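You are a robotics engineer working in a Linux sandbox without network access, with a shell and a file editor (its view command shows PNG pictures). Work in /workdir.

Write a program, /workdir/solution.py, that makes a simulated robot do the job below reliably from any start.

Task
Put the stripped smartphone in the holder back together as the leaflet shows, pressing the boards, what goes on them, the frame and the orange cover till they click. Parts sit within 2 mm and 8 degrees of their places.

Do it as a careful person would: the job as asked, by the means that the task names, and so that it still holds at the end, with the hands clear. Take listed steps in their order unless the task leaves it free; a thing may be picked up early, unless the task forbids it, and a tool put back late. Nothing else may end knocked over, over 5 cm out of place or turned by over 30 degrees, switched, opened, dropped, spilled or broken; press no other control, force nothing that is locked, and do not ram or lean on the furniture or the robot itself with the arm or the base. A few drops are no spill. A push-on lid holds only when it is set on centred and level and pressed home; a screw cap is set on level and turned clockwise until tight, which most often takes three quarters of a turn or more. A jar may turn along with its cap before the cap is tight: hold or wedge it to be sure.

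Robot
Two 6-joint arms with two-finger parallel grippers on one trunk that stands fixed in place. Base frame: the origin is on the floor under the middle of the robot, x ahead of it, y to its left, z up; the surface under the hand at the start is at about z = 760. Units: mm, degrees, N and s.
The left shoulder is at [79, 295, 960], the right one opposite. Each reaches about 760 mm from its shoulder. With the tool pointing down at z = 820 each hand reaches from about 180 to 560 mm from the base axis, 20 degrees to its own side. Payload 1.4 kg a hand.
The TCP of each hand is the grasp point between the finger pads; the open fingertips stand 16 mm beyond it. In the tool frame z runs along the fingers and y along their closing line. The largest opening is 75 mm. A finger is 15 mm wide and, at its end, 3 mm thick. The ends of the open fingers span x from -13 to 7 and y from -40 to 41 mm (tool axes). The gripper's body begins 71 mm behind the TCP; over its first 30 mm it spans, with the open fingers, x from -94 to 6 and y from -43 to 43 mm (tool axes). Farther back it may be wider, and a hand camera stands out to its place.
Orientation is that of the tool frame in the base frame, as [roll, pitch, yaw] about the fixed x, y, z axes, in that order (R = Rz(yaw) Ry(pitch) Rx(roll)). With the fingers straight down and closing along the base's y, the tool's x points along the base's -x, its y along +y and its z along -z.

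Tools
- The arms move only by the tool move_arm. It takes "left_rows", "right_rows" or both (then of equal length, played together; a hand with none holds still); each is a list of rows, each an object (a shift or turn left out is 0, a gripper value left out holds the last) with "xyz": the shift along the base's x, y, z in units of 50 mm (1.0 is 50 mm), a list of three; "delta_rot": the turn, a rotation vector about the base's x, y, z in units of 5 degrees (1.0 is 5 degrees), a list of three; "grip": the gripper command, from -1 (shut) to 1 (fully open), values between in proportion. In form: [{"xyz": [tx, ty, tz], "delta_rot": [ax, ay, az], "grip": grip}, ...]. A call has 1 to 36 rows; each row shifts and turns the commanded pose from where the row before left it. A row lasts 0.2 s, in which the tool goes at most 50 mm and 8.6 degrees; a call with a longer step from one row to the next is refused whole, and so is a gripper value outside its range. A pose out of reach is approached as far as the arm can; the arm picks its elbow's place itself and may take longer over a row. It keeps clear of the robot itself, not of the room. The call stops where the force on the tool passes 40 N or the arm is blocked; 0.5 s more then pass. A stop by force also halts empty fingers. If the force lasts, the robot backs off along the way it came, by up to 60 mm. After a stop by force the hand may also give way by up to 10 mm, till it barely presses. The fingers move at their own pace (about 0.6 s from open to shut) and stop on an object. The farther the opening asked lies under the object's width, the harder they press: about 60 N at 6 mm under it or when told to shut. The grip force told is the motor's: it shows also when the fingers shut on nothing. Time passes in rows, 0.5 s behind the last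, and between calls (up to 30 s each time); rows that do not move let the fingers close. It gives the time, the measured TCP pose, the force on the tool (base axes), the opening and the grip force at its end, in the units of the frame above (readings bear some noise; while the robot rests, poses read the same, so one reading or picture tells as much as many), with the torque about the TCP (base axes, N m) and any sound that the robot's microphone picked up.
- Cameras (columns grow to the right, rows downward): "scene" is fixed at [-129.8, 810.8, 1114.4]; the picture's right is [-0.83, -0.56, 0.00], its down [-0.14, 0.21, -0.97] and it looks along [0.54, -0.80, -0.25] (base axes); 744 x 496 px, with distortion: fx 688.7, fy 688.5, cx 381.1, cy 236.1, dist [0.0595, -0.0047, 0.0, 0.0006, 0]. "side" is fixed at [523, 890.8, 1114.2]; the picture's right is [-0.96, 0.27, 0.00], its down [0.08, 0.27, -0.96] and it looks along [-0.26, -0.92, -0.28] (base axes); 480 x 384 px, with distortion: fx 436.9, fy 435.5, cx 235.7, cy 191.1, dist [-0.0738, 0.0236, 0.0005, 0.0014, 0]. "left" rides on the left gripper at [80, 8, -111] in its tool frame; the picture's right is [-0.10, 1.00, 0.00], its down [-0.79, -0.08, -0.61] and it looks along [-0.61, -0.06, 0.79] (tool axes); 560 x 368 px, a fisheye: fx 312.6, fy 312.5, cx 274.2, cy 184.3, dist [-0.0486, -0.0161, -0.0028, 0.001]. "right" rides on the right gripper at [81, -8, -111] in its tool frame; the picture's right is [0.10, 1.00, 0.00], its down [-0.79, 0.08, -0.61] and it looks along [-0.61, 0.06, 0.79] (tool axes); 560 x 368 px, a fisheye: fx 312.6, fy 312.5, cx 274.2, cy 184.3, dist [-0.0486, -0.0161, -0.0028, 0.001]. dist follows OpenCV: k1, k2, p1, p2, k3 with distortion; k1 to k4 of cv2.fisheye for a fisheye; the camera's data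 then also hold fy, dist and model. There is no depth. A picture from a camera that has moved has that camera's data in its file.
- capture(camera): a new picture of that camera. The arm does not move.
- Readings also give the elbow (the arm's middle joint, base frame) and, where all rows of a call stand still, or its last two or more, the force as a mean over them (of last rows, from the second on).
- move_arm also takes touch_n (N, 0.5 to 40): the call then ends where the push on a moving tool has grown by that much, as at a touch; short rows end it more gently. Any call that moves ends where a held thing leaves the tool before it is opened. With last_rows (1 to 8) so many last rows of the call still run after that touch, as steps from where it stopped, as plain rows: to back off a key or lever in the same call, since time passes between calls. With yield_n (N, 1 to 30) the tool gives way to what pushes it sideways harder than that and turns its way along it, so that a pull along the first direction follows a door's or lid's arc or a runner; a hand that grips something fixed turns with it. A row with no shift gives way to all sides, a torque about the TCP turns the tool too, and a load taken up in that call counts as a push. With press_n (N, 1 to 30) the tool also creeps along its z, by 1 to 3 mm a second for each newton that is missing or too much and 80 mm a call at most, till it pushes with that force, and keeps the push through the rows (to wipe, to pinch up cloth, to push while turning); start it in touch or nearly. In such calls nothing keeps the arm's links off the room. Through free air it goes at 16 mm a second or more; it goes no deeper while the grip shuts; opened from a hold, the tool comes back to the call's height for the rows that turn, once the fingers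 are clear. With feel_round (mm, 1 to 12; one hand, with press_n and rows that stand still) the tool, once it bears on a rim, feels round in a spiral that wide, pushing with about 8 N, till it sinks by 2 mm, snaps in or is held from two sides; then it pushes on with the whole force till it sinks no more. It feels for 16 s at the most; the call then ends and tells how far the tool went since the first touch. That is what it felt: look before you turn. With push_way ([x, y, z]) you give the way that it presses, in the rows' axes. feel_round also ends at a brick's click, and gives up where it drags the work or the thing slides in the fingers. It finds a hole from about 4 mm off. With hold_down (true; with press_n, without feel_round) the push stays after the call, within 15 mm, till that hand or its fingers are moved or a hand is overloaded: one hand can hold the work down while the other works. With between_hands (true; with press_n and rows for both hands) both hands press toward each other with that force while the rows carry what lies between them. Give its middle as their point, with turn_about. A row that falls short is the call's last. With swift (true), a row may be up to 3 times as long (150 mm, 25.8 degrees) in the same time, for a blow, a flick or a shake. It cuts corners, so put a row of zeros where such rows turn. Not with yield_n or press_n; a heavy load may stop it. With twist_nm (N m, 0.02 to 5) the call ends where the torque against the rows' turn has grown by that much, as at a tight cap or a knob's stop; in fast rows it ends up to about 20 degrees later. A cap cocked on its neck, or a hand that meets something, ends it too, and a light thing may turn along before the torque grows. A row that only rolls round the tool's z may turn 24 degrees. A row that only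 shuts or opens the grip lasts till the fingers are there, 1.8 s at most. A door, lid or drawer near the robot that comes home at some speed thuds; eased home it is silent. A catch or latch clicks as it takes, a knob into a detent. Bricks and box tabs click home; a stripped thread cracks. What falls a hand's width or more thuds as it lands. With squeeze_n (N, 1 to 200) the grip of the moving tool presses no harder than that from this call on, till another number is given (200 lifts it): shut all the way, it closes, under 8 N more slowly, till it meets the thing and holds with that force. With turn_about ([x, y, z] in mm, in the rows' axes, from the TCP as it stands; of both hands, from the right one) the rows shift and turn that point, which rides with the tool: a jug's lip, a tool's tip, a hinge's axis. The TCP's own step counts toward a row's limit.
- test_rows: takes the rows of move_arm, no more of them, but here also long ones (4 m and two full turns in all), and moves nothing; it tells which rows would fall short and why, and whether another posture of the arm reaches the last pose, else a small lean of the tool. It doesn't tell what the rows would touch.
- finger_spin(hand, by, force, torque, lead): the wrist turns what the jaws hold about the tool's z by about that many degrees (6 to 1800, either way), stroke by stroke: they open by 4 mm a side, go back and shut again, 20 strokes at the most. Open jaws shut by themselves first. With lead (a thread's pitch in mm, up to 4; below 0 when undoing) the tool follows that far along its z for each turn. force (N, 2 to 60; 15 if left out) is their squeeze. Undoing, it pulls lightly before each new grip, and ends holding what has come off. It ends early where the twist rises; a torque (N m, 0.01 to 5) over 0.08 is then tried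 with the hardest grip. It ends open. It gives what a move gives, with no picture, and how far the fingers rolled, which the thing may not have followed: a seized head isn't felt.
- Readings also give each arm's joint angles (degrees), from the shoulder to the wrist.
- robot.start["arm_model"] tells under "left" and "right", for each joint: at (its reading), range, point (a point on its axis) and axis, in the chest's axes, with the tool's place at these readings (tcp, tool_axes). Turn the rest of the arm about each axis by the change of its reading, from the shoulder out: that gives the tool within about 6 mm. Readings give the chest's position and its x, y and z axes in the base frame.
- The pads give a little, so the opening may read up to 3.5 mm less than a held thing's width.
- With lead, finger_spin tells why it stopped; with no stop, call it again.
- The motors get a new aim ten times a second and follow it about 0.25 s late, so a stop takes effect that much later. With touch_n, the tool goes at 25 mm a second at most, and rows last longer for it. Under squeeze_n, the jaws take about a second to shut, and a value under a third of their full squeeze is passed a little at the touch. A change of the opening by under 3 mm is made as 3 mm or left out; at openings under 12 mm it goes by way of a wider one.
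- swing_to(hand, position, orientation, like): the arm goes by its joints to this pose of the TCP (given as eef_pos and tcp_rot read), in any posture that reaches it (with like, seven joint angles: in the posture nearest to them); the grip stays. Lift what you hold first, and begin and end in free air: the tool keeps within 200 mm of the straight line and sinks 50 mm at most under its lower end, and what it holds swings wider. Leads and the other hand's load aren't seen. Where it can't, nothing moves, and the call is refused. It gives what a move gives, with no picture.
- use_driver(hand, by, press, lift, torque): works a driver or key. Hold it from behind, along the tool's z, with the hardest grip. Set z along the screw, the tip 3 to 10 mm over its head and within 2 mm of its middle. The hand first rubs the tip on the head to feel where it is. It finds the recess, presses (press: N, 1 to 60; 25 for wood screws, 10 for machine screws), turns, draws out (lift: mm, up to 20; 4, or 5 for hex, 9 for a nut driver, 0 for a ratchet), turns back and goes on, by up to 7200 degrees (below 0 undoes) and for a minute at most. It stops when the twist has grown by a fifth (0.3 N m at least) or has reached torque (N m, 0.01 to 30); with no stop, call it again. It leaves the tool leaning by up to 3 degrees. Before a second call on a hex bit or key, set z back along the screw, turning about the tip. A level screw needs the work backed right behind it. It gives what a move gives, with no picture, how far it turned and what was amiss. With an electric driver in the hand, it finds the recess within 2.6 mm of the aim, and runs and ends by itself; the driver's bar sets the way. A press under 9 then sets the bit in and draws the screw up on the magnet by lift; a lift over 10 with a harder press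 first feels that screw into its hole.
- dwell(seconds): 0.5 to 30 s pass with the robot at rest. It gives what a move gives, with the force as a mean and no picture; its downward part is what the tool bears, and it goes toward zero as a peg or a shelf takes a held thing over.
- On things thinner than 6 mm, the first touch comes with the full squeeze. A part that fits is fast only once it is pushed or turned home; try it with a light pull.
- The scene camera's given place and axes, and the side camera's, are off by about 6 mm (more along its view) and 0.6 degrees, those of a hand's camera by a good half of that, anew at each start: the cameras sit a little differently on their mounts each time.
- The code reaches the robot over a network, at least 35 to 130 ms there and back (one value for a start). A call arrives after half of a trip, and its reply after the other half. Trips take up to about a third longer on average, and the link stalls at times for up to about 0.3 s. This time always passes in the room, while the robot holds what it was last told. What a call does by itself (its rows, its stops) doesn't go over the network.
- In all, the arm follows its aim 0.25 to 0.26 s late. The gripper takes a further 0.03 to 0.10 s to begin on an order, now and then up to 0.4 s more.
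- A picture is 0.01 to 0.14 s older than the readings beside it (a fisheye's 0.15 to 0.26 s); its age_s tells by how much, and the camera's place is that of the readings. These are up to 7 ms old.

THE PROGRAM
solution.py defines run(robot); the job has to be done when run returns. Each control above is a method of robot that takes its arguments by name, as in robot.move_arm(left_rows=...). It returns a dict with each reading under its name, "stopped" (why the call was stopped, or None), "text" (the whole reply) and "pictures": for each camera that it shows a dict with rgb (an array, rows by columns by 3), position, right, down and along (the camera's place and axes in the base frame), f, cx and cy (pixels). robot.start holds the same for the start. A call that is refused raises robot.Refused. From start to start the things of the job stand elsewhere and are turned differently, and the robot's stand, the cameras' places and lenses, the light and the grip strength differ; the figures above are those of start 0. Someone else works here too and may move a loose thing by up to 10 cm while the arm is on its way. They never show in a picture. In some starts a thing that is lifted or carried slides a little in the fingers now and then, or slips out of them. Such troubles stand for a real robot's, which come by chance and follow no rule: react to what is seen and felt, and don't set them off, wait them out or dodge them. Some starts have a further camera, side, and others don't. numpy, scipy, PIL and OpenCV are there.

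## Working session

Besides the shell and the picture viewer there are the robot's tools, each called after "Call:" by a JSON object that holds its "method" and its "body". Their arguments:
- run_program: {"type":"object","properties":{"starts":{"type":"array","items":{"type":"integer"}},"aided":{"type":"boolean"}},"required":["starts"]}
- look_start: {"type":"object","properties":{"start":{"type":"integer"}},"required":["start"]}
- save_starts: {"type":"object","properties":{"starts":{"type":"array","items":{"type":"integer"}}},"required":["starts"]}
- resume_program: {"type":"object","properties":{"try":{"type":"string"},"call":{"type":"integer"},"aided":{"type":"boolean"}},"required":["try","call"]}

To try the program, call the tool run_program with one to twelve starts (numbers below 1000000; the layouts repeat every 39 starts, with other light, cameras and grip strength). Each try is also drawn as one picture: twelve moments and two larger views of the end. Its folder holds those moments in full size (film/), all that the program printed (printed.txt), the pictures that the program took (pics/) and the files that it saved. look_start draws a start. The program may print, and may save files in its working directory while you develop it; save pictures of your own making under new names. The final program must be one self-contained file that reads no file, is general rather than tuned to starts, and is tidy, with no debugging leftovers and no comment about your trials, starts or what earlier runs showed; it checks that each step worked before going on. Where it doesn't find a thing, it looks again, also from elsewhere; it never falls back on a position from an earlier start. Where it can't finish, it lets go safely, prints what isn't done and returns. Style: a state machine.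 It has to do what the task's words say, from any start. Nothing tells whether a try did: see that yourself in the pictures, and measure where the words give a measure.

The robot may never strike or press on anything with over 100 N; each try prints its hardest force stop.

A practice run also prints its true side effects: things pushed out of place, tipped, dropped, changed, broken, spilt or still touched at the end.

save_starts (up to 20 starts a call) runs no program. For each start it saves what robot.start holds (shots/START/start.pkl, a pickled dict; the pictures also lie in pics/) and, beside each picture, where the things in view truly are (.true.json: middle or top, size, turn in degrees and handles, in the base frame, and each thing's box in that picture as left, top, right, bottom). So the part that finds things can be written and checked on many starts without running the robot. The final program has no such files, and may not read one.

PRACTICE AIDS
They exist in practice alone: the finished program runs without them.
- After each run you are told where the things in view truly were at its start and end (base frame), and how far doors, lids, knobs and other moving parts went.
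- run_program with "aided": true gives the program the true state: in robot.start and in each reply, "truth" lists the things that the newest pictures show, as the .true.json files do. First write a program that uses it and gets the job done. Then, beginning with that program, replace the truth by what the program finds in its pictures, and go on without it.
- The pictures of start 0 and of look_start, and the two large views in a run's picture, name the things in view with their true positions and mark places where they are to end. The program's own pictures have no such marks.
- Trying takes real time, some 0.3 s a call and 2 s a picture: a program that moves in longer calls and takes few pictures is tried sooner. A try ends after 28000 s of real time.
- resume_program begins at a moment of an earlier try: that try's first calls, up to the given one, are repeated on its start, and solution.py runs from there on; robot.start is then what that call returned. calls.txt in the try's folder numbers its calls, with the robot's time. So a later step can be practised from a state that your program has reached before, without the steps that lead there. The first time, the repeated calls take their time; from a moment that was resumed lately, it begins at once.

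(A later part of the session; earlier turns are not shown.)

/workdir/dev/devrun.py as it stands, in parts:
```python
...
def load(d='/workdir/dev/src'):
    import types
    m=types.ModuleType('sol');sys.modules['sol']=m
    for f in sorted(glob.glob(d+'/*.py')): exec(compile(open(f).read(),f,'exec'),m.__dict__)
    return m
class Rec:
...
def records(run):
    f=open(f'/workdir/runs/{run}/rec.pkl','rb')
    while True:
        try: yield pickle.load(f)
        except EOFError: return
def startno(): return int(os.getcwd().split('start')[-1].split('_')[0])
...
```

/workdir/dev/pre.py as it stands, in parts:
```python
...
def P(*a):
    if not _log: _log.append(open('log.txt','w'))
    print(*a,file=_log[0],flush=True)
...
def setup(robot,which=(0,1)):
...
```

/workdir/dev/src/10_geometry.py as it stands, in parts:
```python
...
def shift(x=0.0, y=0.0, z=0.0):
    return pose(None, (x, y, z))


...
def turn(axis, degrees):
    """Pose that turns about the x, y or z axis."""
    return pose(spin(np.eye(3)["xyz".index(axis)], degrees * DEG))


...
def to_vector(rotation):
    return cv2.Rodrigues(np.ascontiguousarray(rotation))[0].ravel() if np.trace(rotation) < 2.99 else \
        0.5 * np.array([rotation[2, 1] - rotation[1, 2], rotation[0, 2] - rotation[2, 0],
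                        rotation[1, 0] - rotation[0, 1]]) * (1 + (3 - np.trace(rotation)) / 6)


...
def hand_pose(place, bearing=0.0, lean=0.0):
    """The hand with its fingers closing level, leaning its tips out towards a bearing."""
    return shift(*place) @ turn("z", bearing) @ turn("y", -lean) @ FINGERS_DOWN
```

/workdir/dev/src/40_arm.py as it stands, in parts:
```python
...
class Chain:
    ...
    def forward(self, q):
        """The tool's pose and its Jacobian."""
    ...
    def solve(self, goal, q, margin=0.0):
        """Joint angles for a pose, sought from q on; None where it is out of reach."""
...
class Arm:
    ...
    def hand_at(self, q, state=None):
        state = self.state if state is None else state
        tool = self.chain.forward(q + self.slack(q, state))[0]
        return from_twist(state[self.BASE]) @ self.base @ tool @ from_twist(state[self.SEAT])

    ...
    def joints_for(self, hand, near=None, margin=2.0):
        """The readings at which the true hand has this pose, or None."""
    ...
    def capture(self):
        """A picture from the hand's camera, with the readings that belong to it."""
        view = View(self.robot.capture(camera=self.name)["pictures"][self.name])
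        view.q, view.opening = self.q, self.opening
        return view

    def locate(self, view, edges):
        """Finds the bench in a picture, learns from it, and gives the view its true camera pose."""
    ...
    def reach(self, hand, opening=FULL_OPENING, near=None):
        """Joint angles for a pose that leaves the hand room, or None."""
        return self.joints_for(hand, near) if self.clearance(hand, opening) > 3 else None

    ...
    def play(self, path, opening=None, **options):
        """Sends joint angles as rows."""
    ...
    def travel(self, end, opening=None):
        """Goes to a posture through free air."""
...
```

```bash
cd /workdir; cat dev/src/35_find.py dev/src/50_grasp.py dev/pre.py dev/devrun.py dev/truth.py
```

```text
# ---------------------------------------------------------------- finding parts

def over_mat(points):
    """How far points lie within the mat's outline (negative outside)."""
    x, y = points[..., 0], points[..., 1]
    return np.minimum(np.minimum(x - MAT[0], MAT[1] - x), np.minimum(y - MAT[2], MAT[3] - y))


def tints(view):
    """A picture's colours as Paint gives them, with the mat as the standard of light."""
    image = view.rgb.astype(np.float32)
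    mat = (blueness(image) > 0.9) & view.free
    if mat.sum() < 200:
        mat = view.free
    else:
        cast = np.median(image[mat][:, 1] / image[mat][:, 2]) / 0.84
        image *= np.float32([1 / cast, 1, cast])
    light = image[..., 1:].mean(2)
    total, share = (cv2.GaussianBlur(cv2.resize(np.float32(a), None, fx=1 / 8, fy=1 / 8, interpolation=cv2.INTER_AREA), (0, 0), 3)
                    for a in (light * mat, mat))
    level = cv2.resize((total + 0.02 * np.median(light[mat])) / (share + 0.02), light.shape[::-1])
    red, green, blue = np.moveaxis(image / (level[..., None] + 1), 2, 0)
    whole = red + green + blue + 0.2
    return np.dstack([np.log(whole / 3), (red - green) / whole, (green - blue) / whole]).astype(np.float32)


def likeness(tint, paint):
    centre, spread = np.float32(paint.value).reshape(2, 3)
    return np.exp(-0.5 * (((tint - centre) / spread) ** 2).sum(-1))


class Plan:
    """A view as seen from straight above, with each cell's evidence for each paint."""

    def __init__(self, view, middle, reach, cell=0.7):
        self.eye, self.cell, self.view = view.camera[:3, 3], cell, view
        x, y = (np.arange(m - r, m + r, cell) for m, r in zip(middle[:2], np.broadcast_to(reach, 2)))
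        self.origin = np.array([x[0], y[0]])
        self.ground = np.stack(np.broadcast_arrays(x[:, None], y[None], 0.0), -1)
        pixels = view.pixels(self.ground)
        if view.tints is None:
            view.tints = tints(view)
        self.tint, self.seen = view.colours(pixels, view.tints), view.shows(pixels)
        self.seen[[0, -1]] = self.seen[:, [0, -1]] = False
        depth = over_mat(self.ground)
        self.plain = np.maximum(likeness(self.tint, Paint.MAT) * (depth > -8), (depth < 6) * np.maximum(
            likeness(self.tint, Paint.TABLE), likeness(self.tint, Paint.WOOD)))
        self.evidence = np.zeros((len(PAINTS), *self.seen.shape), np.float32)
        self.known = set()

    def cells(self, points):
        scale = self.eye[2] / (self.eye[2] - points[..., 2:])
        return (self.eye[:2] + (points[..., :2] - self.eye[:2]) * scale - self.origin) / self.cell

    def cover(self, points):
        """The cells behind a convex thing."""
        mask = np.zeros(self.seen.shape, np.uint8)
        cv2.fillConvexPoly(mask, cv2.convexHull(np.rint(self.cells(points)[:, ::-1]).astype(np.int32)), 1)
        return mask > 0

    def leave_out(self, mask):
        self.seen &= ~mask
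        self.evidence[:, mask] = 0

    def weigh(self, part, poses, shifts):
        """The evidence for a part at each pose (rows) moved by each level shift (columns)."""
        for index in set(part.samples[:, 7].astype(int)) - self.known:
            self.evidence[index] = self.seen * np.log((likeness(self.tint, PAINTS[index]) + 0.015) / (self.plain + 0.04))
            self.known.add(index)
        scores = []
        for placed in poses:
            points, normals = apply(placed, part.samples[:, :3]), part.samples[:, 3:6] @ placed[:3, :3].T
            sight = self.eye - points - [*shifts.mean(0), 0]
            areas = part.samples[:, 6] * (sight * normals).sum(1) / sight[:, 2]
            areas *= np.where(normals[:, 2] > 0.5, 1, 0.5)
            facing = areas > 0.1 * part.samples[:, 6]
            scale = self.eye[2] / (self.eye[2] - points[facing, 2]) / self.cell
            u, v = (np.clip((self.cells(points[facing])[:, i] + shifts[:, i, None] * scale + 0.5).astype(int), 0, size - 1)
                    for i, size in enumerate(self.seen.shape))
            scores.append(self.evidence[part.samples[facing, 7].astype(int), u, v] @ areas[facing] / areas[facing].sum())
        return np.array(scores)


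def resting(part, facing, place):
    """The pose of a part with this rotation whose middle is over a place whose z bears it."""
    rotation = facing[:3, :3]
    lowest = ((part.corners - part.middle) @ rotation[2]).min()
    return shift(place[0], place[1], place[2] - lowest) @ pose(rotation) @ shift(*-part.middle)


def search(plan, part, around, reach, bearings, facing=np.eye(4)):
    """The best pose of a part within reach of a place, and the evidence for it."""
    step = np.clip(min(part.half) / 3, 1.2, 4)
    spread = np.arange(-reach, reach + 0.1, step)
    shifts = np.stack(np.meshgrid(spread, spread), -1).reshape(-1, 2)
    fine = np.stack(np.meshgrid(*[np.linspace(-1, 1, 5)] * 2), -1).reshape(-1, 2)
    around, swing = np.array(around, float), np.ptp(bearings) / max(len(bearings) - 1, 1)
    for _ in range(3):
        poses = [resting(part, turn("z", bearing) @ facing, around) for bearing in bearings]
        scores = plan.weigh(part, poses, shifts)
        i, j = np.unravel_index(scores.argmax(), scores.shape)
        around[:2] += shifts[j]
        found = scores[i, j], shift(*shifts[j]) @ poses[i]
        bearings, shifts = bearings[i] + swing * np.linspace(-1, 1, 5), step * fine
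        step, swing = step / 2.5, swing / 2.5
    return found


def fit_part(views, part, start, information, reaches=(3, 2, 1.5), expected=None):
    sights = [(view, part.edges_from(apply(inverse(start), view.camera[:3, 3]))) for view in views]
    return fit_edges(sights, start, information, reaches, expected)


# ---------------------------------------------------------------- grasps

def finger_points(opening):
    """Points over the lower ends of both fingers."""
    zs, backs, thicks = np.array(FINGER_SECTIONS)[::-1].T
    rows = []
    for z in TIP_Z - np.array([0, 1.5, 3, 5, 7.5, 10, 14, 18, 23, 29, 36]):
        back, thick = np.interp(z, zs, backs), np.interp(z, zs, thicks)
        rows += itertools.product(np.linspace(back, TIP_HALF, 7), opening / 2 + np.linspace(0, thick, 3), [z])
    return np.vstack([rows, np.array(rows) * [1, -1, 1]])


def tip_corners(opening):
    return np.array(list(itertools.product((-TIP_HALF, TIP_HALF), np.outer((-1, 1), opening / 2 + np.array([0, TIP_THICK])).flat,
                                           [TIP_Z])))


def gap_to(points, obstacles):
    """The least distance of points from blocks, given as (pose, [low corners, high corners]) pairs."""
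    gap = math.inf
    for placed, blocks in obstacles:
        local = apply(inverse(placed), points)[:, None]
        beyond = np.maximum(blocks[:, 0] - local, local - blocks[:, 1])
        gap = min(gap, (np.linalg.norm(np.maximum(beyond, 0), axis=2) + np.minimum(beyond.max(2), 0)).min())
    return gap


@dataclass
class Grasp:
    grip: Grip
    hand: np.ndarray        # in the part's frame
    lean: float
    cost: float


def make_grasp(part, grip, bearing, lean, floors):
    """Lays the pads on a grip's faces as fully as may be.

    The floors are pairs of an upward direction in the part's frame and the height over the part's
    lowest point that the fingertips have to keep in it.
    """
    attitude = hand_pose((0, 0, 0), bearing, lean)
    along = np.eye(3)[1 - grip.axis]
    half = np.array([min(grip.length / 2, 14), np.ptp(grip.z) / 2])
    middle = np.array([*grip.middle, np.mean(grip.z)])
    basis = np.array([along, UP])
    face = (np.indices((15, 7)).reshape(2, -1).T + 0.5) / (15, 7) * 2 * half - half
    places = np.indices((41, 61)).reshape(2, -1).T * (0.5, 0.25) - (10, 7.5)
    origins = middle + places @ basis - TIP_Z * attitude[:3, 2]
    corners = apply(attitude, tip_corners(grip.width))
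    for up, height in floors:
        kept = origins @ up + (corners @ up).min() >= (part.corners @ up).min() + height
        origins = origins[kept]
    if not len(origins):
        return None
    x, _, z = np.moveaxis((middle + face @ basis - origins[:, None]) @ attitude[:3, :3], 2, 0)
    inside = np.clip(np.minimum.reduce([TIP_Z - z, TIP_HALF - x, 0.75 * (x + TIP_HALF) + 0.66 * (TIP_Z - z)]) / 0.8 + 0.5, 0, 1)
    areas = inside.mean(1) * 4 * half.prod()
    off = np.abs(inside @ face[:, 0]) / (inside.sum(1) + 1e-6)
    merits = np.sqrt(np.minimum(areas, 45)) - 0.5 * off + 0.02 * origins[:, 2]
    best = merits.argmax()
    if areas[best] < 3:
        return None
    return Grasp(grip, shift(*origins[best]) @ attitude, lean, grip.cost - merits[best])
import sys; sys.path.insert(0,'/workdir/dev')
import devrun,pickle,time
from truth import truth
S=devrun.load(); globals().update({k:v for k,v in S.__dict__.items() if not k.startswith('__')})
np.set_printoptions(precision=2,suppress=True,linewidth=200)
_log=[]
def P(*a):
    if not _log: _log.append(open('log.txt','w'))
    print(*a,file=_log[0],flush=True)
OUT=[]
def keep(v,*tag): v.tag=tag;OUT.append(v);return v
def save(): pickle.dump([v.__dict__|{'fit':None} for v in OUT],open('views.pkl','wb'))
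def setup(robot,which=(0,1)):
    arms=[Arm(robot,n) for n in('left','right')]
    mat=find_mat([View(p) for p in robot.start['pictures'].values()],766)
    for a in arms: a.base=inverse(mat)
    for a in arms[::-1]: a.park()
    for a in [arms[i] for i in which]:
        V=[];k=0
        for x,y,b,l in [(-90,0,0,0),(-70,110,0,-10),(-70,250,15,-10),(-150,260,0,-15),(-150,100,-20,-15),(-40,30,-30,20)]:
            q=None
            for ll in (0,10,20,30):
                if q is None: q=a.reach(hand_pose((x,y*a.side,100),b*a.side,l+ll))
            if q is None: continue
            a.travel(q,(70,20,45)[k%3]);k+=1;V.append(a.capture())
        f=a.find_mount(V);P('mount',f.matched,f.share,to_twist(f.pose))
        for v in V: keep(a.locate(v,BENCH_EDGES),a.name,'survey')
        a.park()
    return arms
"""dev harness: loads src/*.py into one namespace, records every call"""
import glob,pickle,os,time,sys,traceback
sys.path.insert(0,'/workdir/dev')
def load(d='/workdir/dev/src'):
    import types
    m=types.ModuleType('sol');sys.modules['sol']=m
    for f in sorted(glob.glob(d+'/*.py')): exec(compile(open(f).read(),f,'exec'),m.__dict__)
    return m
class Rec:
    def __init__(s,robot):
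        s.robot=robot;s.start=robot.start;s.Refused=robot.Refused;s.n=0;s.f=open('rec.pkl','wb');s.put('start',{},robot.start);s.t=0;s.truth=robot.start.get('truth')
    def put(s,name,kw,r): pickle.dump((name,kw,r),s.f);s.f.flush()
    def __getattr__(s,name):
        def call(**kw):
            s.n+=1
            try: r=getattr(s.robot,name)(**kw)
            except s.Refused as e: s.put(name,kw,{'refused':str(e)}); raise
            s.t=r.get('t',s.t);s.put(name,kw,r)
            if r.get('truth'): s.truth=r['truth']
            return r
        return call
def records(run):
    f=open(f'/workdir/runs/{run}/rec.pkl','rb')
    while True:
        try: yield pickle.load(f)
        except EOFError: return
def startno(): return int(os.getcwd().split('start')[-1].split('_')[0])
class Stub:
    def __init__(s,start): s.start={k:v for k,v in start.items()}
import json,glob,numpy as np
from cam import O
def truth(s):
    s%=39;D={}
    for f in glob.glob(f'/workdir/shots/{s}/pics/*.true.json'):
        for t in json.load(open(f))['things']:
            D[t['name']]=dict(t,w=np.array(t['centre'])-[O[s][0]-15,O[s][1]-135,766])
    return D
if __name__=='__main__':
    TT=[truth(s) for s in range(39)]
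    for n in TT[0]:
        W=np.array([t[n]['w'] for t in TT]);B=np.array([t[n]['centre'] for t in TT])
        if W[:,0].std()<1: continue
        d=np.minimum(np.hypot(B[:,0]-60,B[:,1]-300),np.hypot(B[:,0]-60,B[:,1]+300))
        print(n,'x',W[:,0].min(),W[:,0].max(),'y',W[:,1].min(),W[:,1].max(),'reach',np.sort(d)[[0,-3,-2,-1]].round())
        print('    odd',[(s,*t[n]['w'].astype(int).tolist(),int(t[n]['yaw']),t[n]['tilt']) for s,t in enumerate(TT) if t[n]['tilt'] or t[n]['w'][2]<2])
        print('    far',[(s,*t[n]['w'][:2].astype(int).tolist()) for s,t in enumerate(TT) if t[n]['w'][0]>40 and abs(t[n]['w'][1])<240])
    def corners(t):
        a=np.radians(t['yaw']);R=np.array([[np.cos(a),-np.sin(a)],[np.sin(a),np.cos(a)]]);u=np.linspace(-.5,.5,41)
        p=np.vstack([np.c_[u,u*0+k] for k in(-.5,.5)]+[np.c_[u*0+k,u] for k in(-.5,.5)])*t['size'][:2]
        return p@R.T+t['w'][:2]
    G=[]
    for s,t in enumerate(TT):
        t=dict(t,holder=dict(yaw=0,size=[80,177],w=np.zeros(3)));N=list(t);C={n:corners(t[n]) for n in N}
        for i,a in enumerate(N):
            for b in N[:i]:
                d=np.linalg.norm(C[a][:,None]-C[b][None],axis=2).min()
                if d<6: G.append((round(float(d),1),s,a[:6],b[:6]))
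    print(sorted(G))
```

```bash
cd /workdir; ls runs; cat dev/dyn2.py | head -40; ls runs/008* | head -20; cd dev; python - <<'E'
from devrun import *
import numpy as np
S=load()
R=list(records('012_start32'))
print([k for k in R[-1][2].keys()])
for n,kw,r in R:
    if r.get('heard'): print(r['text'][:1500]);break
E
```

```text
003_start1
004_start0
005_start0
006_start2
007_start28
008_start17
008_start4
008_start6
009_start28
009_start4
010_start28
010_start32
010_start4
011_start10
011_start32
011_start4
012_start27
012_start32
012_start4
from kin import *
import pickle,sys
np.set_printoptions(precision=2,suppress=True,linewidth=200)
for s in (4,17,6):
    d=pickle.load(open(f'../runs/008_start{s}/x.pkl','rb'));k=Kin(d['start'],'left')
    Ee=[];Tq=[]
    for l in d['log']:
        r=l['r'];q=np.radians(np.array(r['left_joint angles'])[J]);M=T(rpy(r['left_tcp_rot']),r['left_eef_pos'])
        qm,_=k.ik(M,q);qc,_=k.ik(l['cmd'],q);_,Jm,_=k.fk(qm,True)
        Ee.append(qm-qc);Tq.append(Jm[:3].T@r['left_force']/1000+Jm[3:].T@r['left_ft_torque'])
    Ee=np.array(Ee);Tq=np.array(Tq)
    for j in range(6):
        A=np.c_[Ee[:,j],np.ones(len(Ee))];c=np.linalg.lstsq(A,Tq[:,j],rcond=None)[0]
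        print(s,j,'kp %.1f off %.2f res %.3f std %.3f'%(c[0],c[1],(A@c-Tq[:,j]).std(),Tq[:,j].std()))
    if s==4: print(np.c_[np.degrees(Ee[:,1:4]),Tq[:,1:4]][:49:2])
runs/008_start17:
calls.txt
film
film.png
pics
printed.txt
solution.py
x.pkl

runs/008_start4:
calls.txt
film
film.png
pics
printed.txt
solution.py
x.pkl

runs/008_start6:
calls.txt
['stopped', 'text', 'taken', 'truth', 'pictures']
t: 257.9
left_eef_pos: [271.0, 340.4, 999.4]
left_tcp_rot: [179.8, 0.0, -170.0]
left_force: [-0.1, -0.3, 0.0]
left_mean force: [0.33, -0.03, -0.08]
left_ft_torque: [0.02, 0.01, 0.0]
left_width: 44.6
left_grasp_force: 0.0
left_joint angles: [-10.5, -2.7, 0.0, 102.9, 79.9, 90.2, -0.6]
left_elbow: [67.0, 301.0, 1223.9]
right_eef_pos: [410.6, -121.9, 802.7]
right_tcp_rot: [-177.9, -1.3, -178.7]
right_force: [-1.1, -2.2, 20.3]
right_mean force: [-0.39, -1.01, 17.93]
right_ft_torque: [0.05, 0.07, -0.03]
right_width: 5.9
right_grasp_force: 40.4
right_joint angles: [25.0, 46.2, 0.0, 81.2, 54.7, 91.5, 23.7]
right_elbow: [251.0, -211.0, 1142.8]
right joints allow a turn about the tool's z of: [90.0, -150.0]
chest position: [-0.1, 0.2, 960.1]
chest axes: [[1.0, 0.0, 0.0003], [0.0, 1.0, 0.0], [-0.0003, 0.0, 1.0]]
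heard: snap
```

```bash
cd /workdir; cat > solution.py <<'E'
import sys; sys.path.insert(0,'/workdir/dev')
from pre import *
def run(robot):
    robot=devrun.Rec(robot); s=devrun.startno()
    k={4:0,32:1,27:0,9:0}[s]
    a=setup(robot,(k,))[k];rng=np.random.default_rng(s)
    for l in (0,10,20,30):
        q0=a.reach(hand_pose((0,0,50),0,l))
        if q0 is not None and q0[2]>20*DEG: break
    a.travel(q0,20);a.locate(a.capture(),BENCH_EDGES);F=a.FRICTION;D=[]
    def dith(hi,lo,n,rep=1,F=F): return [q0+(-1)**i*F*x for i,x in enumerate(np.linspace(hi,lo,n)) for _ in range(rep)]+[q0]
    M=[dith(1.8,.45,10),dith(1,0.05,12,F=np.ones(6)*DEG),dith(4,1,14),dith(3,1,20),dith(2,.7,10,2),dith(2.6,.4,16),[q0]]
    def rec(*tag):
        v=a.locate(a.capture(),BENCH_EDGES);D.append((tag,a.aim.copy(),a.q.copy(),v.hand,a.reply['left_force' if k==0 else 'right_force']))
    for t in range(8):
        for m,path in enumerate(M):
            off=a.joints_for(shift(*rng.uniform(-8,8,3))@a.hand_at(q0)@turn('z',rng.uniform(-3,3)),q0)
            a.play([off,off]);a.play([q0]+path);rec('m',m)
    for step,n in ((.08,22),(-.08,30),(.08,22)):
        for i in range(n):
            a.play([a.aim+step*DEG]);rec('stair',step)
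    pickle.dump((D,q0,a.chain.forward(q0)[1],a.base,a.hand_at(q0),[a.hand_at(d[2]) for d in D]),open('x.pkl','wb'))
E
```

```text
(no output)
```

Call:
{"method": "run_program", "body": {"starts": [4,32,9]}}

```text
start 4: the program crashed; ended at 34 s after 25 calls; force stops 0; side effects: none; picture: runs/013_start4/film.png
truly, at the start (base frame, mm): earpiece middle [239.0, -95.0, 769.0], turned 141.0 degrees; selfie camera middle [259.0, 274.0, 769.0], turned -8.0 degrees; headphone module middle [242.0, 89.0, 769.0], turned 87.0 degrees; vibration motor middle [347.0, -72.0, 769.0], turned 177.0 degrees; slim battery middle [242.0, -5.0, 769.0], turned 69.0 degrees; logic board middle [425.0, 225.0, 776.0], turned -90.0 degrees; charging board middle [440.0, -45.0, 776.0], turned -90.0 degrees; main camera middle [298.0, -102.0, 769.0], turned 30.0 degrees; wide camera middle [329.0, 406.0, 769.0], turned 25.0 degrees; shield can middle [260.0, 225.0, 775.0], turned -90.0 degrees; sim reader middle [260.0, 105.0, 775.0], turned -90.0 degrees; loudspeaker middle [332.0, 226.0, 769.0], turned -19.0 degrees; link strip middle [389.0, -254.0, 763.0], turned -16.0 degrees; connector clip middle [313.0, 15.0, 775.0], turned -90.0 degrees; mid frame middle [282.0, 339.0, 771.0], turned 14.0 degrees; rear cover middle [424.0, -132.0, 771.0], turned 8.0 degrees
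truly, at the end (base frame, mm): earpiece middle [239.0, -95.0, 769.0], turned 141.0 degrees; selfie camera middle [259.0, 274.0, 769.0], turned -8.0 degrees; headphone module middle [242.0, 89.0, 769.0], turned 87.0 degrees; vibration motor middle [347.0, -72.0, 769.0], turned 177.0 degrees; slim battery middle [242.0, -5.0, 769.0], turned 69.0 degrees; logic board middle [425.0, 225.0, 776.0], turned -90.0 degrees; charging board middle [440.0, -45.0, 776.0], turned -90.0 degrees; main camera middle [298.0, -102.0, 769.0], turned 30.0 degrees; wide camera middle [329.0, 406.0, 769.0], turned 25.0 degrees; shield can middle [260.0, 225.0, 775.0], turned -90.0 degrees; sim reader middle [260.0, 105.0, 775.0], turned -90.0 degrees; loudspeaker middle [332.0, 226.0, 769.0], turned -19.0 degrees; link strip middle [389.0, -254.0, 763.0], turned -16.0 degrees; connector clip middle [313.0, 15.0, 775.0], turned -90.0 degrees; mid frame middle [282.0, 339.0, 771.0], turned 14.0 degrees; rear cover middle [424.0, -132.0, 771.0], turned 8.0 degrees
Traceback (most recent call last):
  File "solution.py", line 18, in run
    a.play([off,off]);a.play([q0]+path);rec('m',m)
                      ~~~~~~^^^^^^^^^^^
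  File "/workdir/dev/src/40_arm.py", line 241, in play
    self.read(self.robot.move_arm(**{self.name + "_rows": list(chunk)}, **options))
              ~~~~~~~~~~~~~~~~~~~^^^^^^^^^^^^^^^^^^^^^^^^^^^^^^^^^^^^^^^^^^^^^^^^^
  File "/workdir/dev/devrun.py", line 16, in call
    try: r=getattr(s.robot,name)(**kw)
           ~~~~~~~~~~~~~~~~~~~~~^^^^^^
Refused: row 3 steps farther than a row can; nothing moved

start 32: the program crashed; ended at 35 s after 25 calls; force stops 0; side effects: none; picture: runs/013_start32/film.png
truly, at the start (base frame, mm): earpiece middle [338.0, -252.0, 769.0], turned -101.0 degrees; selfie camera middle [452.0, -255.0, 769.0], turned 55.0 degrees; headphone module middle [205.0, -109.0, 763.0], turned -156.0 degrees; vibration motor middle [356.0, -220.0, 769.0], turned 75.0 degrees; slim battery middle [291.0, -315.0, 769.0], turned 171.0 degrees; logic board middle [425.0, 75.0, 776.0], turned -90.0 degrees; charging board middle [440.0, -195.0, 776.0], turned -90.0 degrees; main camera middle [350.0, 208.0, 769.0], turned -33.0 degrees; wide camera middle [486.0, 210.0, 769.0], turned 26.0 degrees; shield can middle [260.0, 75.0, 775.0], turned -90.0 degrees; sim reader middle [260.0, -45.0, 775.0], turned -90.0 degrees; loudspeaker middle [322.0, 19.0, 769.0], turned 98.0 degrees; link strip middle [218.0, -163.0, 766.0], turned -126.0 degrees; connector clip middle [313.0, -135.0, 775.0], turned -90.0 degrees; mid frame middle [261.0, 214.0, 771.0], turned 59.0 degrees; rear cover middle [410.0, -363.0, 771.0], turned 34.0 degrees
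truly, at the end (base frame, mm): earpiece middle [338.0, -252.0, 769.0], turned -101.0 degrees; selfie camera middle [452.0, -255.0, 769.0], turned 55.0 degrees; headphone module middle [205.0, -109.0, 763.0], turned -156.0 degrees; vibration motor middle [356.0, -220.0, 769.0], turned 75.0 degrees; slim battery middle [291.0, -315.0, 769.0], turned 171.0 degrees; logic board middle [425.0, 75.0, 776.0], turned -90.0 degrees; charging board middle [440.0, -195.0, 776.0], turned -90.0 degrees; main camera middle [350.0, 208.0, 769.0], turned -33.0 degrees; wide camera middle [486.0, 210.0, 769.0], turned 26.0 degrees; shield can middle [260.0, 75.0, 775.0], turned -90.0 degrees; sim reader middle [260.0, -45.0, 775.0], turned -90.0 degrees; loudspeaker middle [322.0, 19.0, 769.0], turned 98.0 degrees; link strip middle [218.0, -163.0, 766.0], turned -126.0 degrees; connector clip middle [313.0, -135.0, 775.0], turned -90.0 degrees; mid frame middle [261.0, 214.0, 771.0], turned 59.0 degrees; rear cover middle [410.0, -363.0, 771.0], turned 34.0 degrees
Traceback (most recent call last):
  File "solution.py", line 18, in run
    a.play([off,off]);a.play([q0]+path);rec('m',m)
                      ~~~~~~^^^^^^^^^^^
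  File "/workdir/dev/src/40_arm.py", line 241, in play
    self.read(self.robot.move_arm(**{self.name + "_rows": list(chunk)}, **options))
              ~~~~~~~~~~~~~~~~~~~^^^^^^^^^^^^^^^^^^^^^^^^^^^^^^^^^^^^^^^^^^^^^^^^^
  File "/workdir/dev/devrun.py", line 16, in call
    try: r=getattr(s.robot,name)(**kw)
           ~~~~~~~~~~~~~~~~~~~~~^^^^^^
Refused: row 3 steps farther than a row can; nothing moved

start 9: the program crashed; ended at 26 s after 17 calls; force stops 0; side effects: none; picture: runs/013_start9/film.png
truly, at the start (base frame, mm): earpiece middle [576.0, 38.0, 769.0], turned -174.0 degrees; selfie camera middle [518.0, -50.0, 769.0], turned 86.0 degrees; headphone module middle [565.0, 368.0, 769.0], turned 43.0 degrees; vibration motor middle [310.0, 284.0, 763.0], turned -26.0 degrees; slim battery middle [355.0, -10.0, 769.0], turned 29.0 degrees; logic board middle [525.0, 275.0, 776.0], turned -90.0 degrees; charging board middle [540.0, 5.0, 776.0], turned -90.0 degrees; main camera middle [443.0, 441.0, 769.0], turned 71.0 degrees; wide camera middle [324.0, 246.0, 769.0], turned 101.0 degrees; shield can middle [360.0, 275.0, 775.0], turned -90.0 degrees; sim reader middle [360.0, 155.0, 775.0], turned -90.0 degrees; loudspeaker middle [427.0, 29.0, 769.0], turned 16.0 degrees; link strip middle [393.0, 154.0, 769.0], turned 134.0 degrees; connector clip middle [413.0, 65.0, 775.0], turned -90.0 degrees; mid frame middle [570.0, 458.0, 769.0], turned -25.0 degrees; rear cover middle [480.0, -165.0, 771.0], turned 106.0 degrees
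truly, at the end (base frame, mm): earpiece middle [576.0, 38.0, 769.0], turned -174.0 degrees; selfie camera middle [518.0, -50.0, 769.0], turned 86.0 degrees; headphone module middle [565.0, 368.0, 769.0], turned 43.0 degrees; vibration motor middle [310.0, 284.0, 763.0], turned -26.0 degrees; slim battery middle [355.0, -10.0, 769.0], turned 29.0 degrees; logic board middle [525.0, 275.0, 776.0], turned -90.0 degrees; charging board middle [540.0, 5.0, 776.0], turned -90.0 degrees; main camera middle [443.0, 441.0, 769.0], turned 71.0 degrees; wide camera middle [324.0, 246.0, 769.0], turned 101.0 degrees; shield can middle [360.0, 275.0, 775.0], turned -90.0 degrees; sim reader middle [360.0, 155.0, 775.0], turned -90.0 degrees; loudspeaker middle [427.0, 29.0, 769.0], turned 16.0 degrees; link strip middle [393.0, 154.0, 769.0], turned 134.0 degrees; connector clip middle [413.0, 65.0, 775.0], turned -90.0 degrees; mid frame middle [570.0, 458.0, 769.0], turned -25.0 degrees; rear cover middle [480.0, -165.0, 771.0], turned 106.0 degrees
Traceback (most recent call last):
  File "solution.py", line 18, in run
    a.play([off,off]);a.play([q0]+path);rec('m',m)
    ~~~~~~^^^^^^^^^^^
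  File "/workdir/dev/src/40_arm.py", line 237, in play
    rows = self.rows(path)
  File "/workdir/dev/src/40_arm.py", line 230, in rows
    tools = [self.chain.forward(q)[0] for q in [self.aim, *path]]
             ~~~~~~~~~~~~~~~~~~^^^
  File "/workdir/dev/src/40_arm.py", line 26, in forward
    for axis, point, angle in zip(self.axes, self.points, q - self.zero):
                                                          ~~^~~~~~~~~~~
TypeError: unsupported operand type(s) for -: 'NoneType' and 'float'
```

```bash
cd /workdir; cat > solution.py <<'E'
import sys; sys.path.insert(0,'/workdir/dev')
from pre import *
def run(robot):
    robot=devrun.Rec(robot); s=devrun.startno()
    k={4:0,32:1,27:0,9:0}[s]
    a=setup(robot,(k,))[k];rng=np.random.default_rng(s)
    for l in (0,10,20,30):
        q0=a.reach(hand_pose((0,0,55),0,l))
        if q0 is not None and q0[2]>30*DEG: break
    a.travel(q0,20);a.locate(a.capture(),BENCH_EDGES);D=[];J=a.chain.forward(q0)[1]*np.array([1,1,1,200,200,200])[:,None]
    sg=min(itertools.product((1,-1),repeat=6),key=lambda s:np.linalg.norm(J@(s*a.FRICTION)));F=a.FRICTION*sg;P(sg,J@F)
    def dith(hi,lo,n,rep=1,F=F): return [q0+(-1)**i*F*x for i,x in enumerate(np.linspace(hi,lo,n)) for _ in range(rep)]+[q0]
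    M=[dith(1.8,.45,10),dith(1,0.05,12,F=np.ones(6)*DEG),dith(4,1,14),dith(3,1,20),dith(2,.7,10,2),dith(2.6,.4,16),[q0]]
    def rec(*tag):
        v=a.locate(a.capture(),BENCH_EDGES);D.append((tag,a.aim.copy(),a.q.copy(),v.hand,a.reply['left_force' if k==0 else 'right_force']))
    for t in range(8):
        for m,path in enumerate(M):
          try:
            off=a.joints_for(shift(*rng.uniform(-8,8,3))@a.hand_at(q0)@turn('z',rng.uniform(-3,3)),q0)
            a.play([off,off]);ok=a.play([q0]+path);rec('m',m,ok)
          except Exception as e: P(m,e)
    for step,n in ((.08,22),(-.08,30),(.08,22)):
        for i in range(n):
            a.play([a.aim+step*DEG*np.array(sg)]);rec('stair',step)
    pickle.dump((D,q0,a.chain.forward(q0)[1],a.base,a.hand_at(q0),[a.hand_at(d[2]) for d in D],sg),open('x.pkl','wb'))
E
cat > dev/an14.py <<'E'
from pre import *
for s in (4,32):
    D,q0,J,base,h0,H,sg=pickle.load(open(f'/workdir/runs/014_start{s}/x.pkl','rb'));print(s,q0/DEG,sg)
    for m in range(7):
        d=[(x,h) for x,h in zip(D,H) if x[0][:2]==('m',m)]
        if not d: continue
        e=np.array([x[2]-x[1] for x,h in d]);t=np.array([x[3][:3,3]-h0[:3,3] for x,h in d]);b=np.array([x[3][:3,3]-h[:3,3] for x,h in d])
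        print(m,sum(x[0][2] for x,h in d),'mean',e.mean(0)/DEG,'sd',e.std(0)/DEG,'read mm sd',(e@J[:3].T).std(0),'true',t.mean(0),t.std(0),'true-read',b.std(0))
    for x,h in list(zip(D,H))[-74:][:52 if s==4 else 0]:
        print(((x[1]-q0)/DEG*sg)[0].round(2),(x[2]-q0)/DEG*sg,np.linalg.solve(J,np.r_[x[3][:3,3]-h[:3,3],to_vector(x[3][:3,:3]@h[:3,:3].T)])/DEG*sg)
E
```

```text
(no output)
```

Call:
{"method": "run_program", "body": {"starts": [4,32]}}

```text
start 4: the program ran to its end; ended at 349 s after 333 calls; force stops 0; side effects: none; picture: runs/014_start4/film.png
truly, at the start (base frame, mm): earpiece middle [239.0, -95.0, 769.0], turned 141.0 degrees; selfie camera middle [259.0, 274.0, 769.0], turned -8.0 degrees; headphone module middle [242.0, 89.0, 769.0], turned 87.0 degrees; vibration motor middle [347.0, -72.0, 769.0], turned 177.0 degrees; slim battery middle [242.0, -5.0, 769.0], turned 69.0 degrees; logic board middle [425.0, 225.0, 776.0], turned -90.0 degrees; charging board middle [440.0, -45.0, 776.0], turned -90.0 degrees; main camera middle [298.0, -102.0, 769.0], turned 30.0 degrees; wide camera middle [329.0, 406.0, 769.0], turned 25.0 degrees; shield can middle [260.0, 225.0, 775.0], turned -90.0 degrees; sim reader middle [260.0, 105.0, 775.0], turned -90.0 degrees; loudspeaker middle [332.0, 226.0, 769.0], turned -19.0 degrees; link strip middle [389.0, -254.0, 763.0], turned -16.0 degrees; connector clip middle [313.0, 15.0, 775.0], turned -90.0 degrees; mid frame middle [282.0, 339.0, 771.0], turned 14.0 degrees; rear cover middle [424.0, -132.0, 771.0], turned 8.0 degrees
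truly, at the end (base frame, mm): earpiece middle [239.0, -95.0, 769.0], turned 141.0 degrees; selfie camera middle [259.0, 274.0, 769.0], turned -8.0 degrees; headphone module middle [242.0, 89.0, 769.0], turned 87.0 degrees; vibration motor middle [347.0, -72.0, 769.0], turned 177.0 degrees; slim battery middle [242.0, -5.0, 769.0], turned 69.0 degrees; logic board middle [425.0, 225.0, 776.0], turned -90.0 degrees; charging board middle [440.0, -45.0, 776.0], turned -90.0 degrees; main camera middle [298.0, -102.0, 769.0], turned 30.0 degrees; wide camera middle [329.0, 406.0, 769.0], turned 25.0 degrees; shield can middle [260.0, 225.0, 775.0], turned -90.0 degrees; sim reader middle [260.0, 105.0, 775.0], turned -90.0 degrees; loudspeaker middle [332.0, 226.0, 769.0], turned -19.0 degrees; link strip middle [389.0, -254.0, 763.0], turned -16.0 degrees; connector clip middle [313.0, 15.0, 775.0], turned -90.0 degrees; mid frame middle [282.0, 339.0, 771.0], turned 14.0 degrees; rear cover middle [424.0, -132.0, 771.0], turned 8.0 degrees

start 32: the program ran to its end; ended at 376 s after 333 calls; force stops 0; side effects: none; picture: runs/014_start32/film.png
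truly, at the start (base frame, mm): earpiece middle [338.0, -252.0, 769.0], turned -101.0 degrees; selfie camera middle [452.0, -255.0, 769.0], turned 55.0 degrees; headphone module middle [205.0, -109.0, 763.0], turned -156.0 degrees; vibration motor middle [356.0, -220.0, 769.0], turned 75.0 degrees; slim battery middle [291.0, -315.0, 769.0], turned 171.0 degrees; logic board middle [425.0, 75.0, 776.0], turned -90.0 degrees; charging board middle [440.0, -195.0, 776.0], turned -90.0 degrees; main camera middle [350.0, 208.0, 769.0], turned -33.0 degrees; wide camera middle [486.0, 210.0, 769.0], turned 26.0 degrees; shield can middle [260.0, 75.0, 775.0], turned -90.0 degrees; sim reader middle [260.0, -45.0, 775.0], turned -90.0 degrees; loudspeaker middle [322.0, 19.0, 769.0], turned 98.0 degrees; link strip middle [218.0, -163.0, 766.0], turned -126.0 degrees; connector clip middle [313.0, -135.0, 775.0], turned -90.0 degrees; mid frame middle [261.0, 214.0, 771.0], turned 59.0 degrees; rear cover middle [410.0, -363.0, 771.0], turned 34.0 degrees
truly, at the end (base frame, mm): earpiece middle [338.0, -252.0, 769.0], turned -101.0 degrees; selfie camera middle [452.0, -255.0, 769.0], turned 55.0 degrees; headphone module middle [205.0, -109.0, 763.0], turned -156.0 degrees; vibration motor middle [356.0, -220.0, 769.0], turned 75.0 degrees; slim battery middle [291.0, -315.0, 769.0], turned 171.0 degrees; logic board middle [425.0, 75.0, 776.0], turned -90.0 degrees; charging board middle [440.0, -195.0, 776.0], turned -90.0 degrees; main camera middle [350.0, 208.0, 769.0], turned -33.0 degrees; wide camera middle [486.0, 210.0, 769.0], turned 26.0 degrees; shield can middle [260.0, 75.0, 775.0], turned -90.0 degrees; sim reader middle [260.0, -45.0, 775.0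], turned -90.0 degrees; loudspeaker middle [322.0, 19.0, 769.0], turned 98.0 degrees; link strip middle [218.0, -163.0, 766.0], turned -126.0 degrees; connector clip middle [313.0, -135.0, 775.0], turned -90.0 degrees; mid frame middle [261.0, 214.0, 771.0], turned 59.0 degrees; rear cover middle [410.0, -363.0, 771.0], turned 34.0 degrees
```

```bash
cd /workdir/dev; tail -n 3 ../runs/014_start4/log.txt; python an14.py
```

```text
mount 671.4090674227018 0.8719598278216907 [-4.72  0.81  0.37  0.   -0.01  0.  ]
(1, -1, 1, -1, 1, 1) [ 0.6  -1.59  2.71  0.09 -3.05  0.38]
4 [28.71 45.04 78.35 55.61 90.37 29.06] (1, -1, 1, -1, 1, 1)
0 8 mean [ 0.16 -0.1   0.44 -0.26  0.    0.37] sd [0.03 0.08 0.25 0.27 0.06 0.18] read mm sd [0.44 0.4  1.01] true [-1.85 -1.8  -0.68] [0.36 0.42 1.06] true-read [0.22 0.22 0.14]
1 8 mean [ 0.19 -0.06  0.47 -0.36  0.02  0.33] sd [0.11 0.12 0.2  0.35 0.03 0.15] read mm sd [0.67 1.   0.99] true [-1.92 -2.   -1.21] [0.65 0.96 1.05] true-read [0.35 0.35 0.16]
2 8 mean [ 0.15 -0.13  0.52 -0.43 -0.    0.36] sd [0.1  0.12 0.25 0.39 0.09 0.15] read mm sd [0.49 0.86 0.81] true [-1.92 -1.7  -0.97] [0.41 1.   0.77] true-read [0.4  0.52 0.1 ]
3 8 mean [ 0.14 -0.1   0.6  -0.49 -0.06  0.31] sd [0.08 0.07 0.27 0.26 0.07 0.15] read mm sd [0.53 0.47 0.81] true [-1.93 -1.84 -1.48] [0.74 0.5  0.75] true-read [0.37 0.32 0.17]
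4 8 mean [ 0.17 -0.11  0.68 -0.52 -0.01  0.41] sd [0.08 0.16 0.27 0.32 0.07 0.16] read mm sd [0.94 0.76 1.14] true [-2.34 -1.77 -1.71] [0.91 0.91 1.23] true-read [0.31 0.42 0.17]
5 8 mean [ 0.18 -0.08  0.57 -0.48 -0.01  0.38] sd [0.09 0.12 0.32 0.38 0.1  0.08] read mm sd [0.3  0.76 1.16] true [-1.99 -2.11 -1.47] [0.43 0.81 1.15] true-read [0.17 0.26 0.11]
6 8 mean [ 0.21 -0.09  0.48 -0.44  0.02  0.49] sd [0.1  0.11 0.6  0.43 0.1  0.29] read mm sd [1.79 0.89 2.56] true [-1.71 -2.46 -1.06] [1.71 1.13 2.73] true-read [0.31 0.34 0.25]
0.08 [ 0.3   0.19  0.44  0.48 -0.12  0.56] [ 0.15  0.06 -0.03 -0.04  0.06  0.12]
0.16 [ 0.36  0.19  0.42  0.46 -0.12  0.61] [ 0.1   0.05 -0.02 -0.03  0.07  0.09]
0.24 [ 0.45  0.24  0.69  0.86 -0.02  0.6 ] [ 0.02  0.04 -0.06 -0.01  0.04  0.11]
0.32 [ 0.47  0.19  0.71  0.84 -0.07  0.62] [ 0.03  0.04 -0.03 -0.09  0.07  0.1 ]
0.4 [ 0.46  0.2   0.73  0.85 -0.07  0.61] [ 0.05  0.04 -0.04 -0.08  0.07  0.1 ]
0.48 [ 0.52  0.22  0.75  0.85 -0.07  0.67] [ 0.04  0.03 -0.05 -0.07  0.1   0.09]
0.56 [ 0.52  0.22  0.75  0.85 -0.07  0.67] [ 0.05  0.03 -0.04 -0.07  0.11  0.1 ]
0.64 [0.76 0.19 1.12 1.22 0.38 0.71] [ 0.07  0.05  0.02 -0.01  0.01  0.11]
0.72 [0.8  0.27 1.21 1.33 0.43 0.75] [ 0.04  0.02  0.01 -0.04 -0.03  0.08]
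0.8 [0.87 0.27 1.22 1.33 0.43 0.82] [ 0.03  0.02 -0.   -0.04 -0.02  0.06]
0.88 [0.88 0.26 1.2  1.32 0.43 0.83] [ 0.02  0.02  0.01 -0.04 -0.02  0.06]
0.96 [0.94 0.27 1.19 1.3  0.43 0.79] [ 0.01  0.02  0.01 -0.04 -0.06  0.11]
1.04 [1.   0.34 1.52 1.64 0.49 1.24] [ 0.03  0.01  0.03  0.01 -0.01  0.05]
1.12 [1.07 0.37 1.58 1.67 0.49 1.31] [ 0.03  0.01  0.01  0.02 -0.01  0.04]
1.2 [1.06 0.36 1.54 1.63 0.49 1.31] [ 0.04  0.    0.02  0.02 -0.01  0.05]
1.28 [1.25 0.43 1.61 1.89 0.87 1.3 ] [ 0.13  0.04  0.05 -0.01  0.04  0.07]
1.36 [1.35 0.52 1.72 1.99 0.92 1.3 ] [ 0.05  0.    0.03 -0.02  0.02  0.11]
1.44 [1.42 0.55 1.79 2.03 0.92 1.37] [ 0.02  0.   -0.01 -0.04  0.04  0.11]
1.52 [1.49 0.6  1.77 1.98 1.07 1.83] [ 0.05  0.01  0.01 -0.08  0.04  0.08]
1.6 [1.61 0.66 2.05 2.15 1.16 1.76] [ 0.05  0.02 -0.01 -0.05  0.03  0.1 ]
1.68 [1.63 0.66 2.02 2.13 1.16 1.77] [ 0.05  0.01 -0.01 -0.04  0.04  0.11]
1.76 [1.77 0.71 1.98 2.11 1.21 1.91] [ 0.06 -0.    0.01 -0.06  0.01  0.11]
1.68 [1.78 0.71 1.94 2.07 1.21 1.92] [ 0.05 -0.01  0.03 -0.03  0.    0.09]
1.6 [1.76 0.72 1.91 2.03 1.21 1.9 ] [ 0.07 -0.02  0.05  0.    0.01  0.12]
1.52 [1.74 0.75 2.01 2.19 1.26 1.88] [ 0.09 -0.    0.02 -0.07 -0.05  0.12]
1.44 [1.73 0.77 2.02 2.18 1.26 1.87] [ 0.1  -0.01  0.02 -0.06 -0.06  0.12]
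1.36 [1.67 0.76 2.02 2.16 1.12 1.81] [ 0.14 -0.01  0.01 -0.05  0.04  0.13]
1.28 [1.59 0.75 2.05 2.2  1.12 1.83] [ 0.22  0.02  0.   -0.06  0.05  0.12]
1.2 [1.59 0.76 2.04 2.18 1.12 1.83] [ 0.22  0.01 -0.   -0.06  0.05  0.12]
1.12 [1.51 0.76 2.05 2.18 1.13 1.85] [ 0.31  0.02  0.01 -0.05  0.07  0.12]
1.04 [1.46 0.75 2.07 2.13 1.07 1.8 ] [ 0.35  0.03 -0.02 -0.04  0.09  0.15]
0.96 [1.45 0.74 2.03 2.1  1.07 1.79] [ 0.35  0.03 -0.01 -0.04  0.09  0.17]
0.88 [1.45 0.75 2.02 2.08 1.07 1.79] [ 0.34  0.03  0.01 -0.01  0.09  0.17]
0.8 [1.33 0.75 1.99 2.05 1.07 1.77] [ 0.34  0.02  0.02 -0.01  0.1   0.15]
0.72 [1.32 0.76 2.01 2.06 1.07 1.76] [ 0.35  0.02  0.02 -0.    0.1   0.16]
0.64 [1.08 0.74 2.05 1.75 0.73 1.73] [0.55 0.03 0.03 0.3  0.38 0.12]
0.56 [0.99 0.73 2.1  1.89 0.78 1.64] [0.37 0.07 0.04 0.   0.14 0.19]
0.48 [0.93 0.74 2.05 1.84 0.77 1.57] [0.34 0.05 0.05 0.02 0.13 0.17]
0.4 [0.93 0.74 2.05 1.84 0.77 1.57] [0.33 0.05 0.05 0.02 0.11 0.15]
0.32 [0.82 0.74 2.05 1.84 0.77 1.47] [0.35 0.05 0.04 0.01 0.1  0.15]
0.24 [0.73 0.72 1.71 1.46 0.49 1.08] [ 0.33  0.07  0.02 -0.01  0.12  0.14]
0.16 [0.64 0.81 1.82 1.61 0.45 0.98] [ 0.31  0.04  0.01 -0.06  0.16  0.11]
0.08 [0.58 0.67 1.48 1.06 0.47 0.93] [ 0.35  0.08  0.02 -0.01  0.13  0.17]
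0.0 [0.58 0.71 1.49 1.16 0.43 0.92] [ 0.34  0.1  -0.02 -0.02  0.16  0.17]
-0.08 [0.57 0.7  1.45 1.13 0.43 0.92] [ 0.34  0.08 -0.02 -0.03  0.17  0.19]
-0.16 [0.51 0.76 1.39 1.1  0.49 0.96] [ 0.3   0.03 -0.02  0.02  0.14  0.15]
-0.24 [0.21 0.71 1.2  0.71 0.11 0.77] [0.52 0.   0.03 0.27 0.35 0.2 ]
-0.32 [0.17 0.64 1.01 0.59 0.11 0.83] [ 0.37  0.06 -0.01  0.06  0.23  0.25]
-0.4 [0.12 0.55 0.95 0.76 0.07 0.77] [ 0.39  0.07 -0.01 -0.06  0.2   0.22]
-0.48 [0.12 0.58 1.06 0.83 0.07 0.77] [ 0.37  0.07 -0.06 -0.08  0.19  0.2 ]
-0.56 [-0.1   0.43  0.82  0.58 -0.26  0.25] [ 0.43  0.07 -0.02 -0.03  0.16  0.2 ]
-0.64 [-0.09  0.45  0.87  0.62 -0.26  0.26] [ 0.36  0.08 -0.02 -0.    0.18  0.17]
32 [31.88 51.38 66.93 63.12 91.85 30.45] (1, -1, 1, -1, 1, 1)
0 8 mean [-0.23 -0.45  0.8  -0.17 -0.08 -0.1 ] sd [0.17 0.36 0.39 0.16 0.08 0.21] read mm sd [0.82 1.71 1.49] true [-1.7  -1.45  0.57] [0.88 1.57 1.5 ] true-read [0.39 0.41 0.15]
1 8 mean [-0.23 -0.32  0.7  -0.15 -0.05 -0.16] sd [0.16 0.13 0.31 0.17 0.07 0.27] read mm sd [0.81 1.48 1.28] true [-1.36 -1.62  0.15] [0.74 1.6  1.29] true-read [0.33 0.43 0.17]
2 8 mean [-0.19 -0.25  0.52 -0.02 -0.09 -0.13] sd [0.16 0.28 0.38 0.2  0.08 0.14] read mm sd [0.63 1.4  1.59] true [-1.41 -1.21  0.45] [0.88 1.52 1.58] true-read [0.37 0.44 0.14]
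3 8 mean [-0.25 -0.32  0.64  0.01 -0.09 -0.21] sd [0.1  0.21 0.56 0.3  0.11 0.15] read mm sd [1.23 1.38 0.81] true [-1.91 -1.93  0.49] [1.3  1.21 0.85] true-read [0.46 0.43 0.12]
4 8 mean [-0.26 -0.37  0.79 -0.15 -0.04 -0.21] sd [0.18 0.3  0.41 0.19 0.14 0.27] read mm sd [1.04 1.5  1.3 ] true [-1.65 -2.17  0.07] [0.83 1.42 1.29] true-read [0.31 0.53 0.1 ]
5 8 mean [-0.2  -0.41  0.87 -0.27 -0.05 -0.06] sd [0.17 0.21 0.33 0.16 0.08 0.22] read mm sd [0.83 1.69 0.85] true [-1.62 -1.82  0.19] [0.97 1.58 0.87] true-read [0.48 0.33 0.21]
6 8 mean [-0.23 -0.47  0.84 -0.27 -0.03 -0.18] sd [0.25 0.5  0.47 0.21 0.08 0.34] read mm sd [1.05 2.19 3.16] true [-1.44 -1.69  0.65] [1.23 2.69 3.37] true-read [0.48 0.59 0.19]
```

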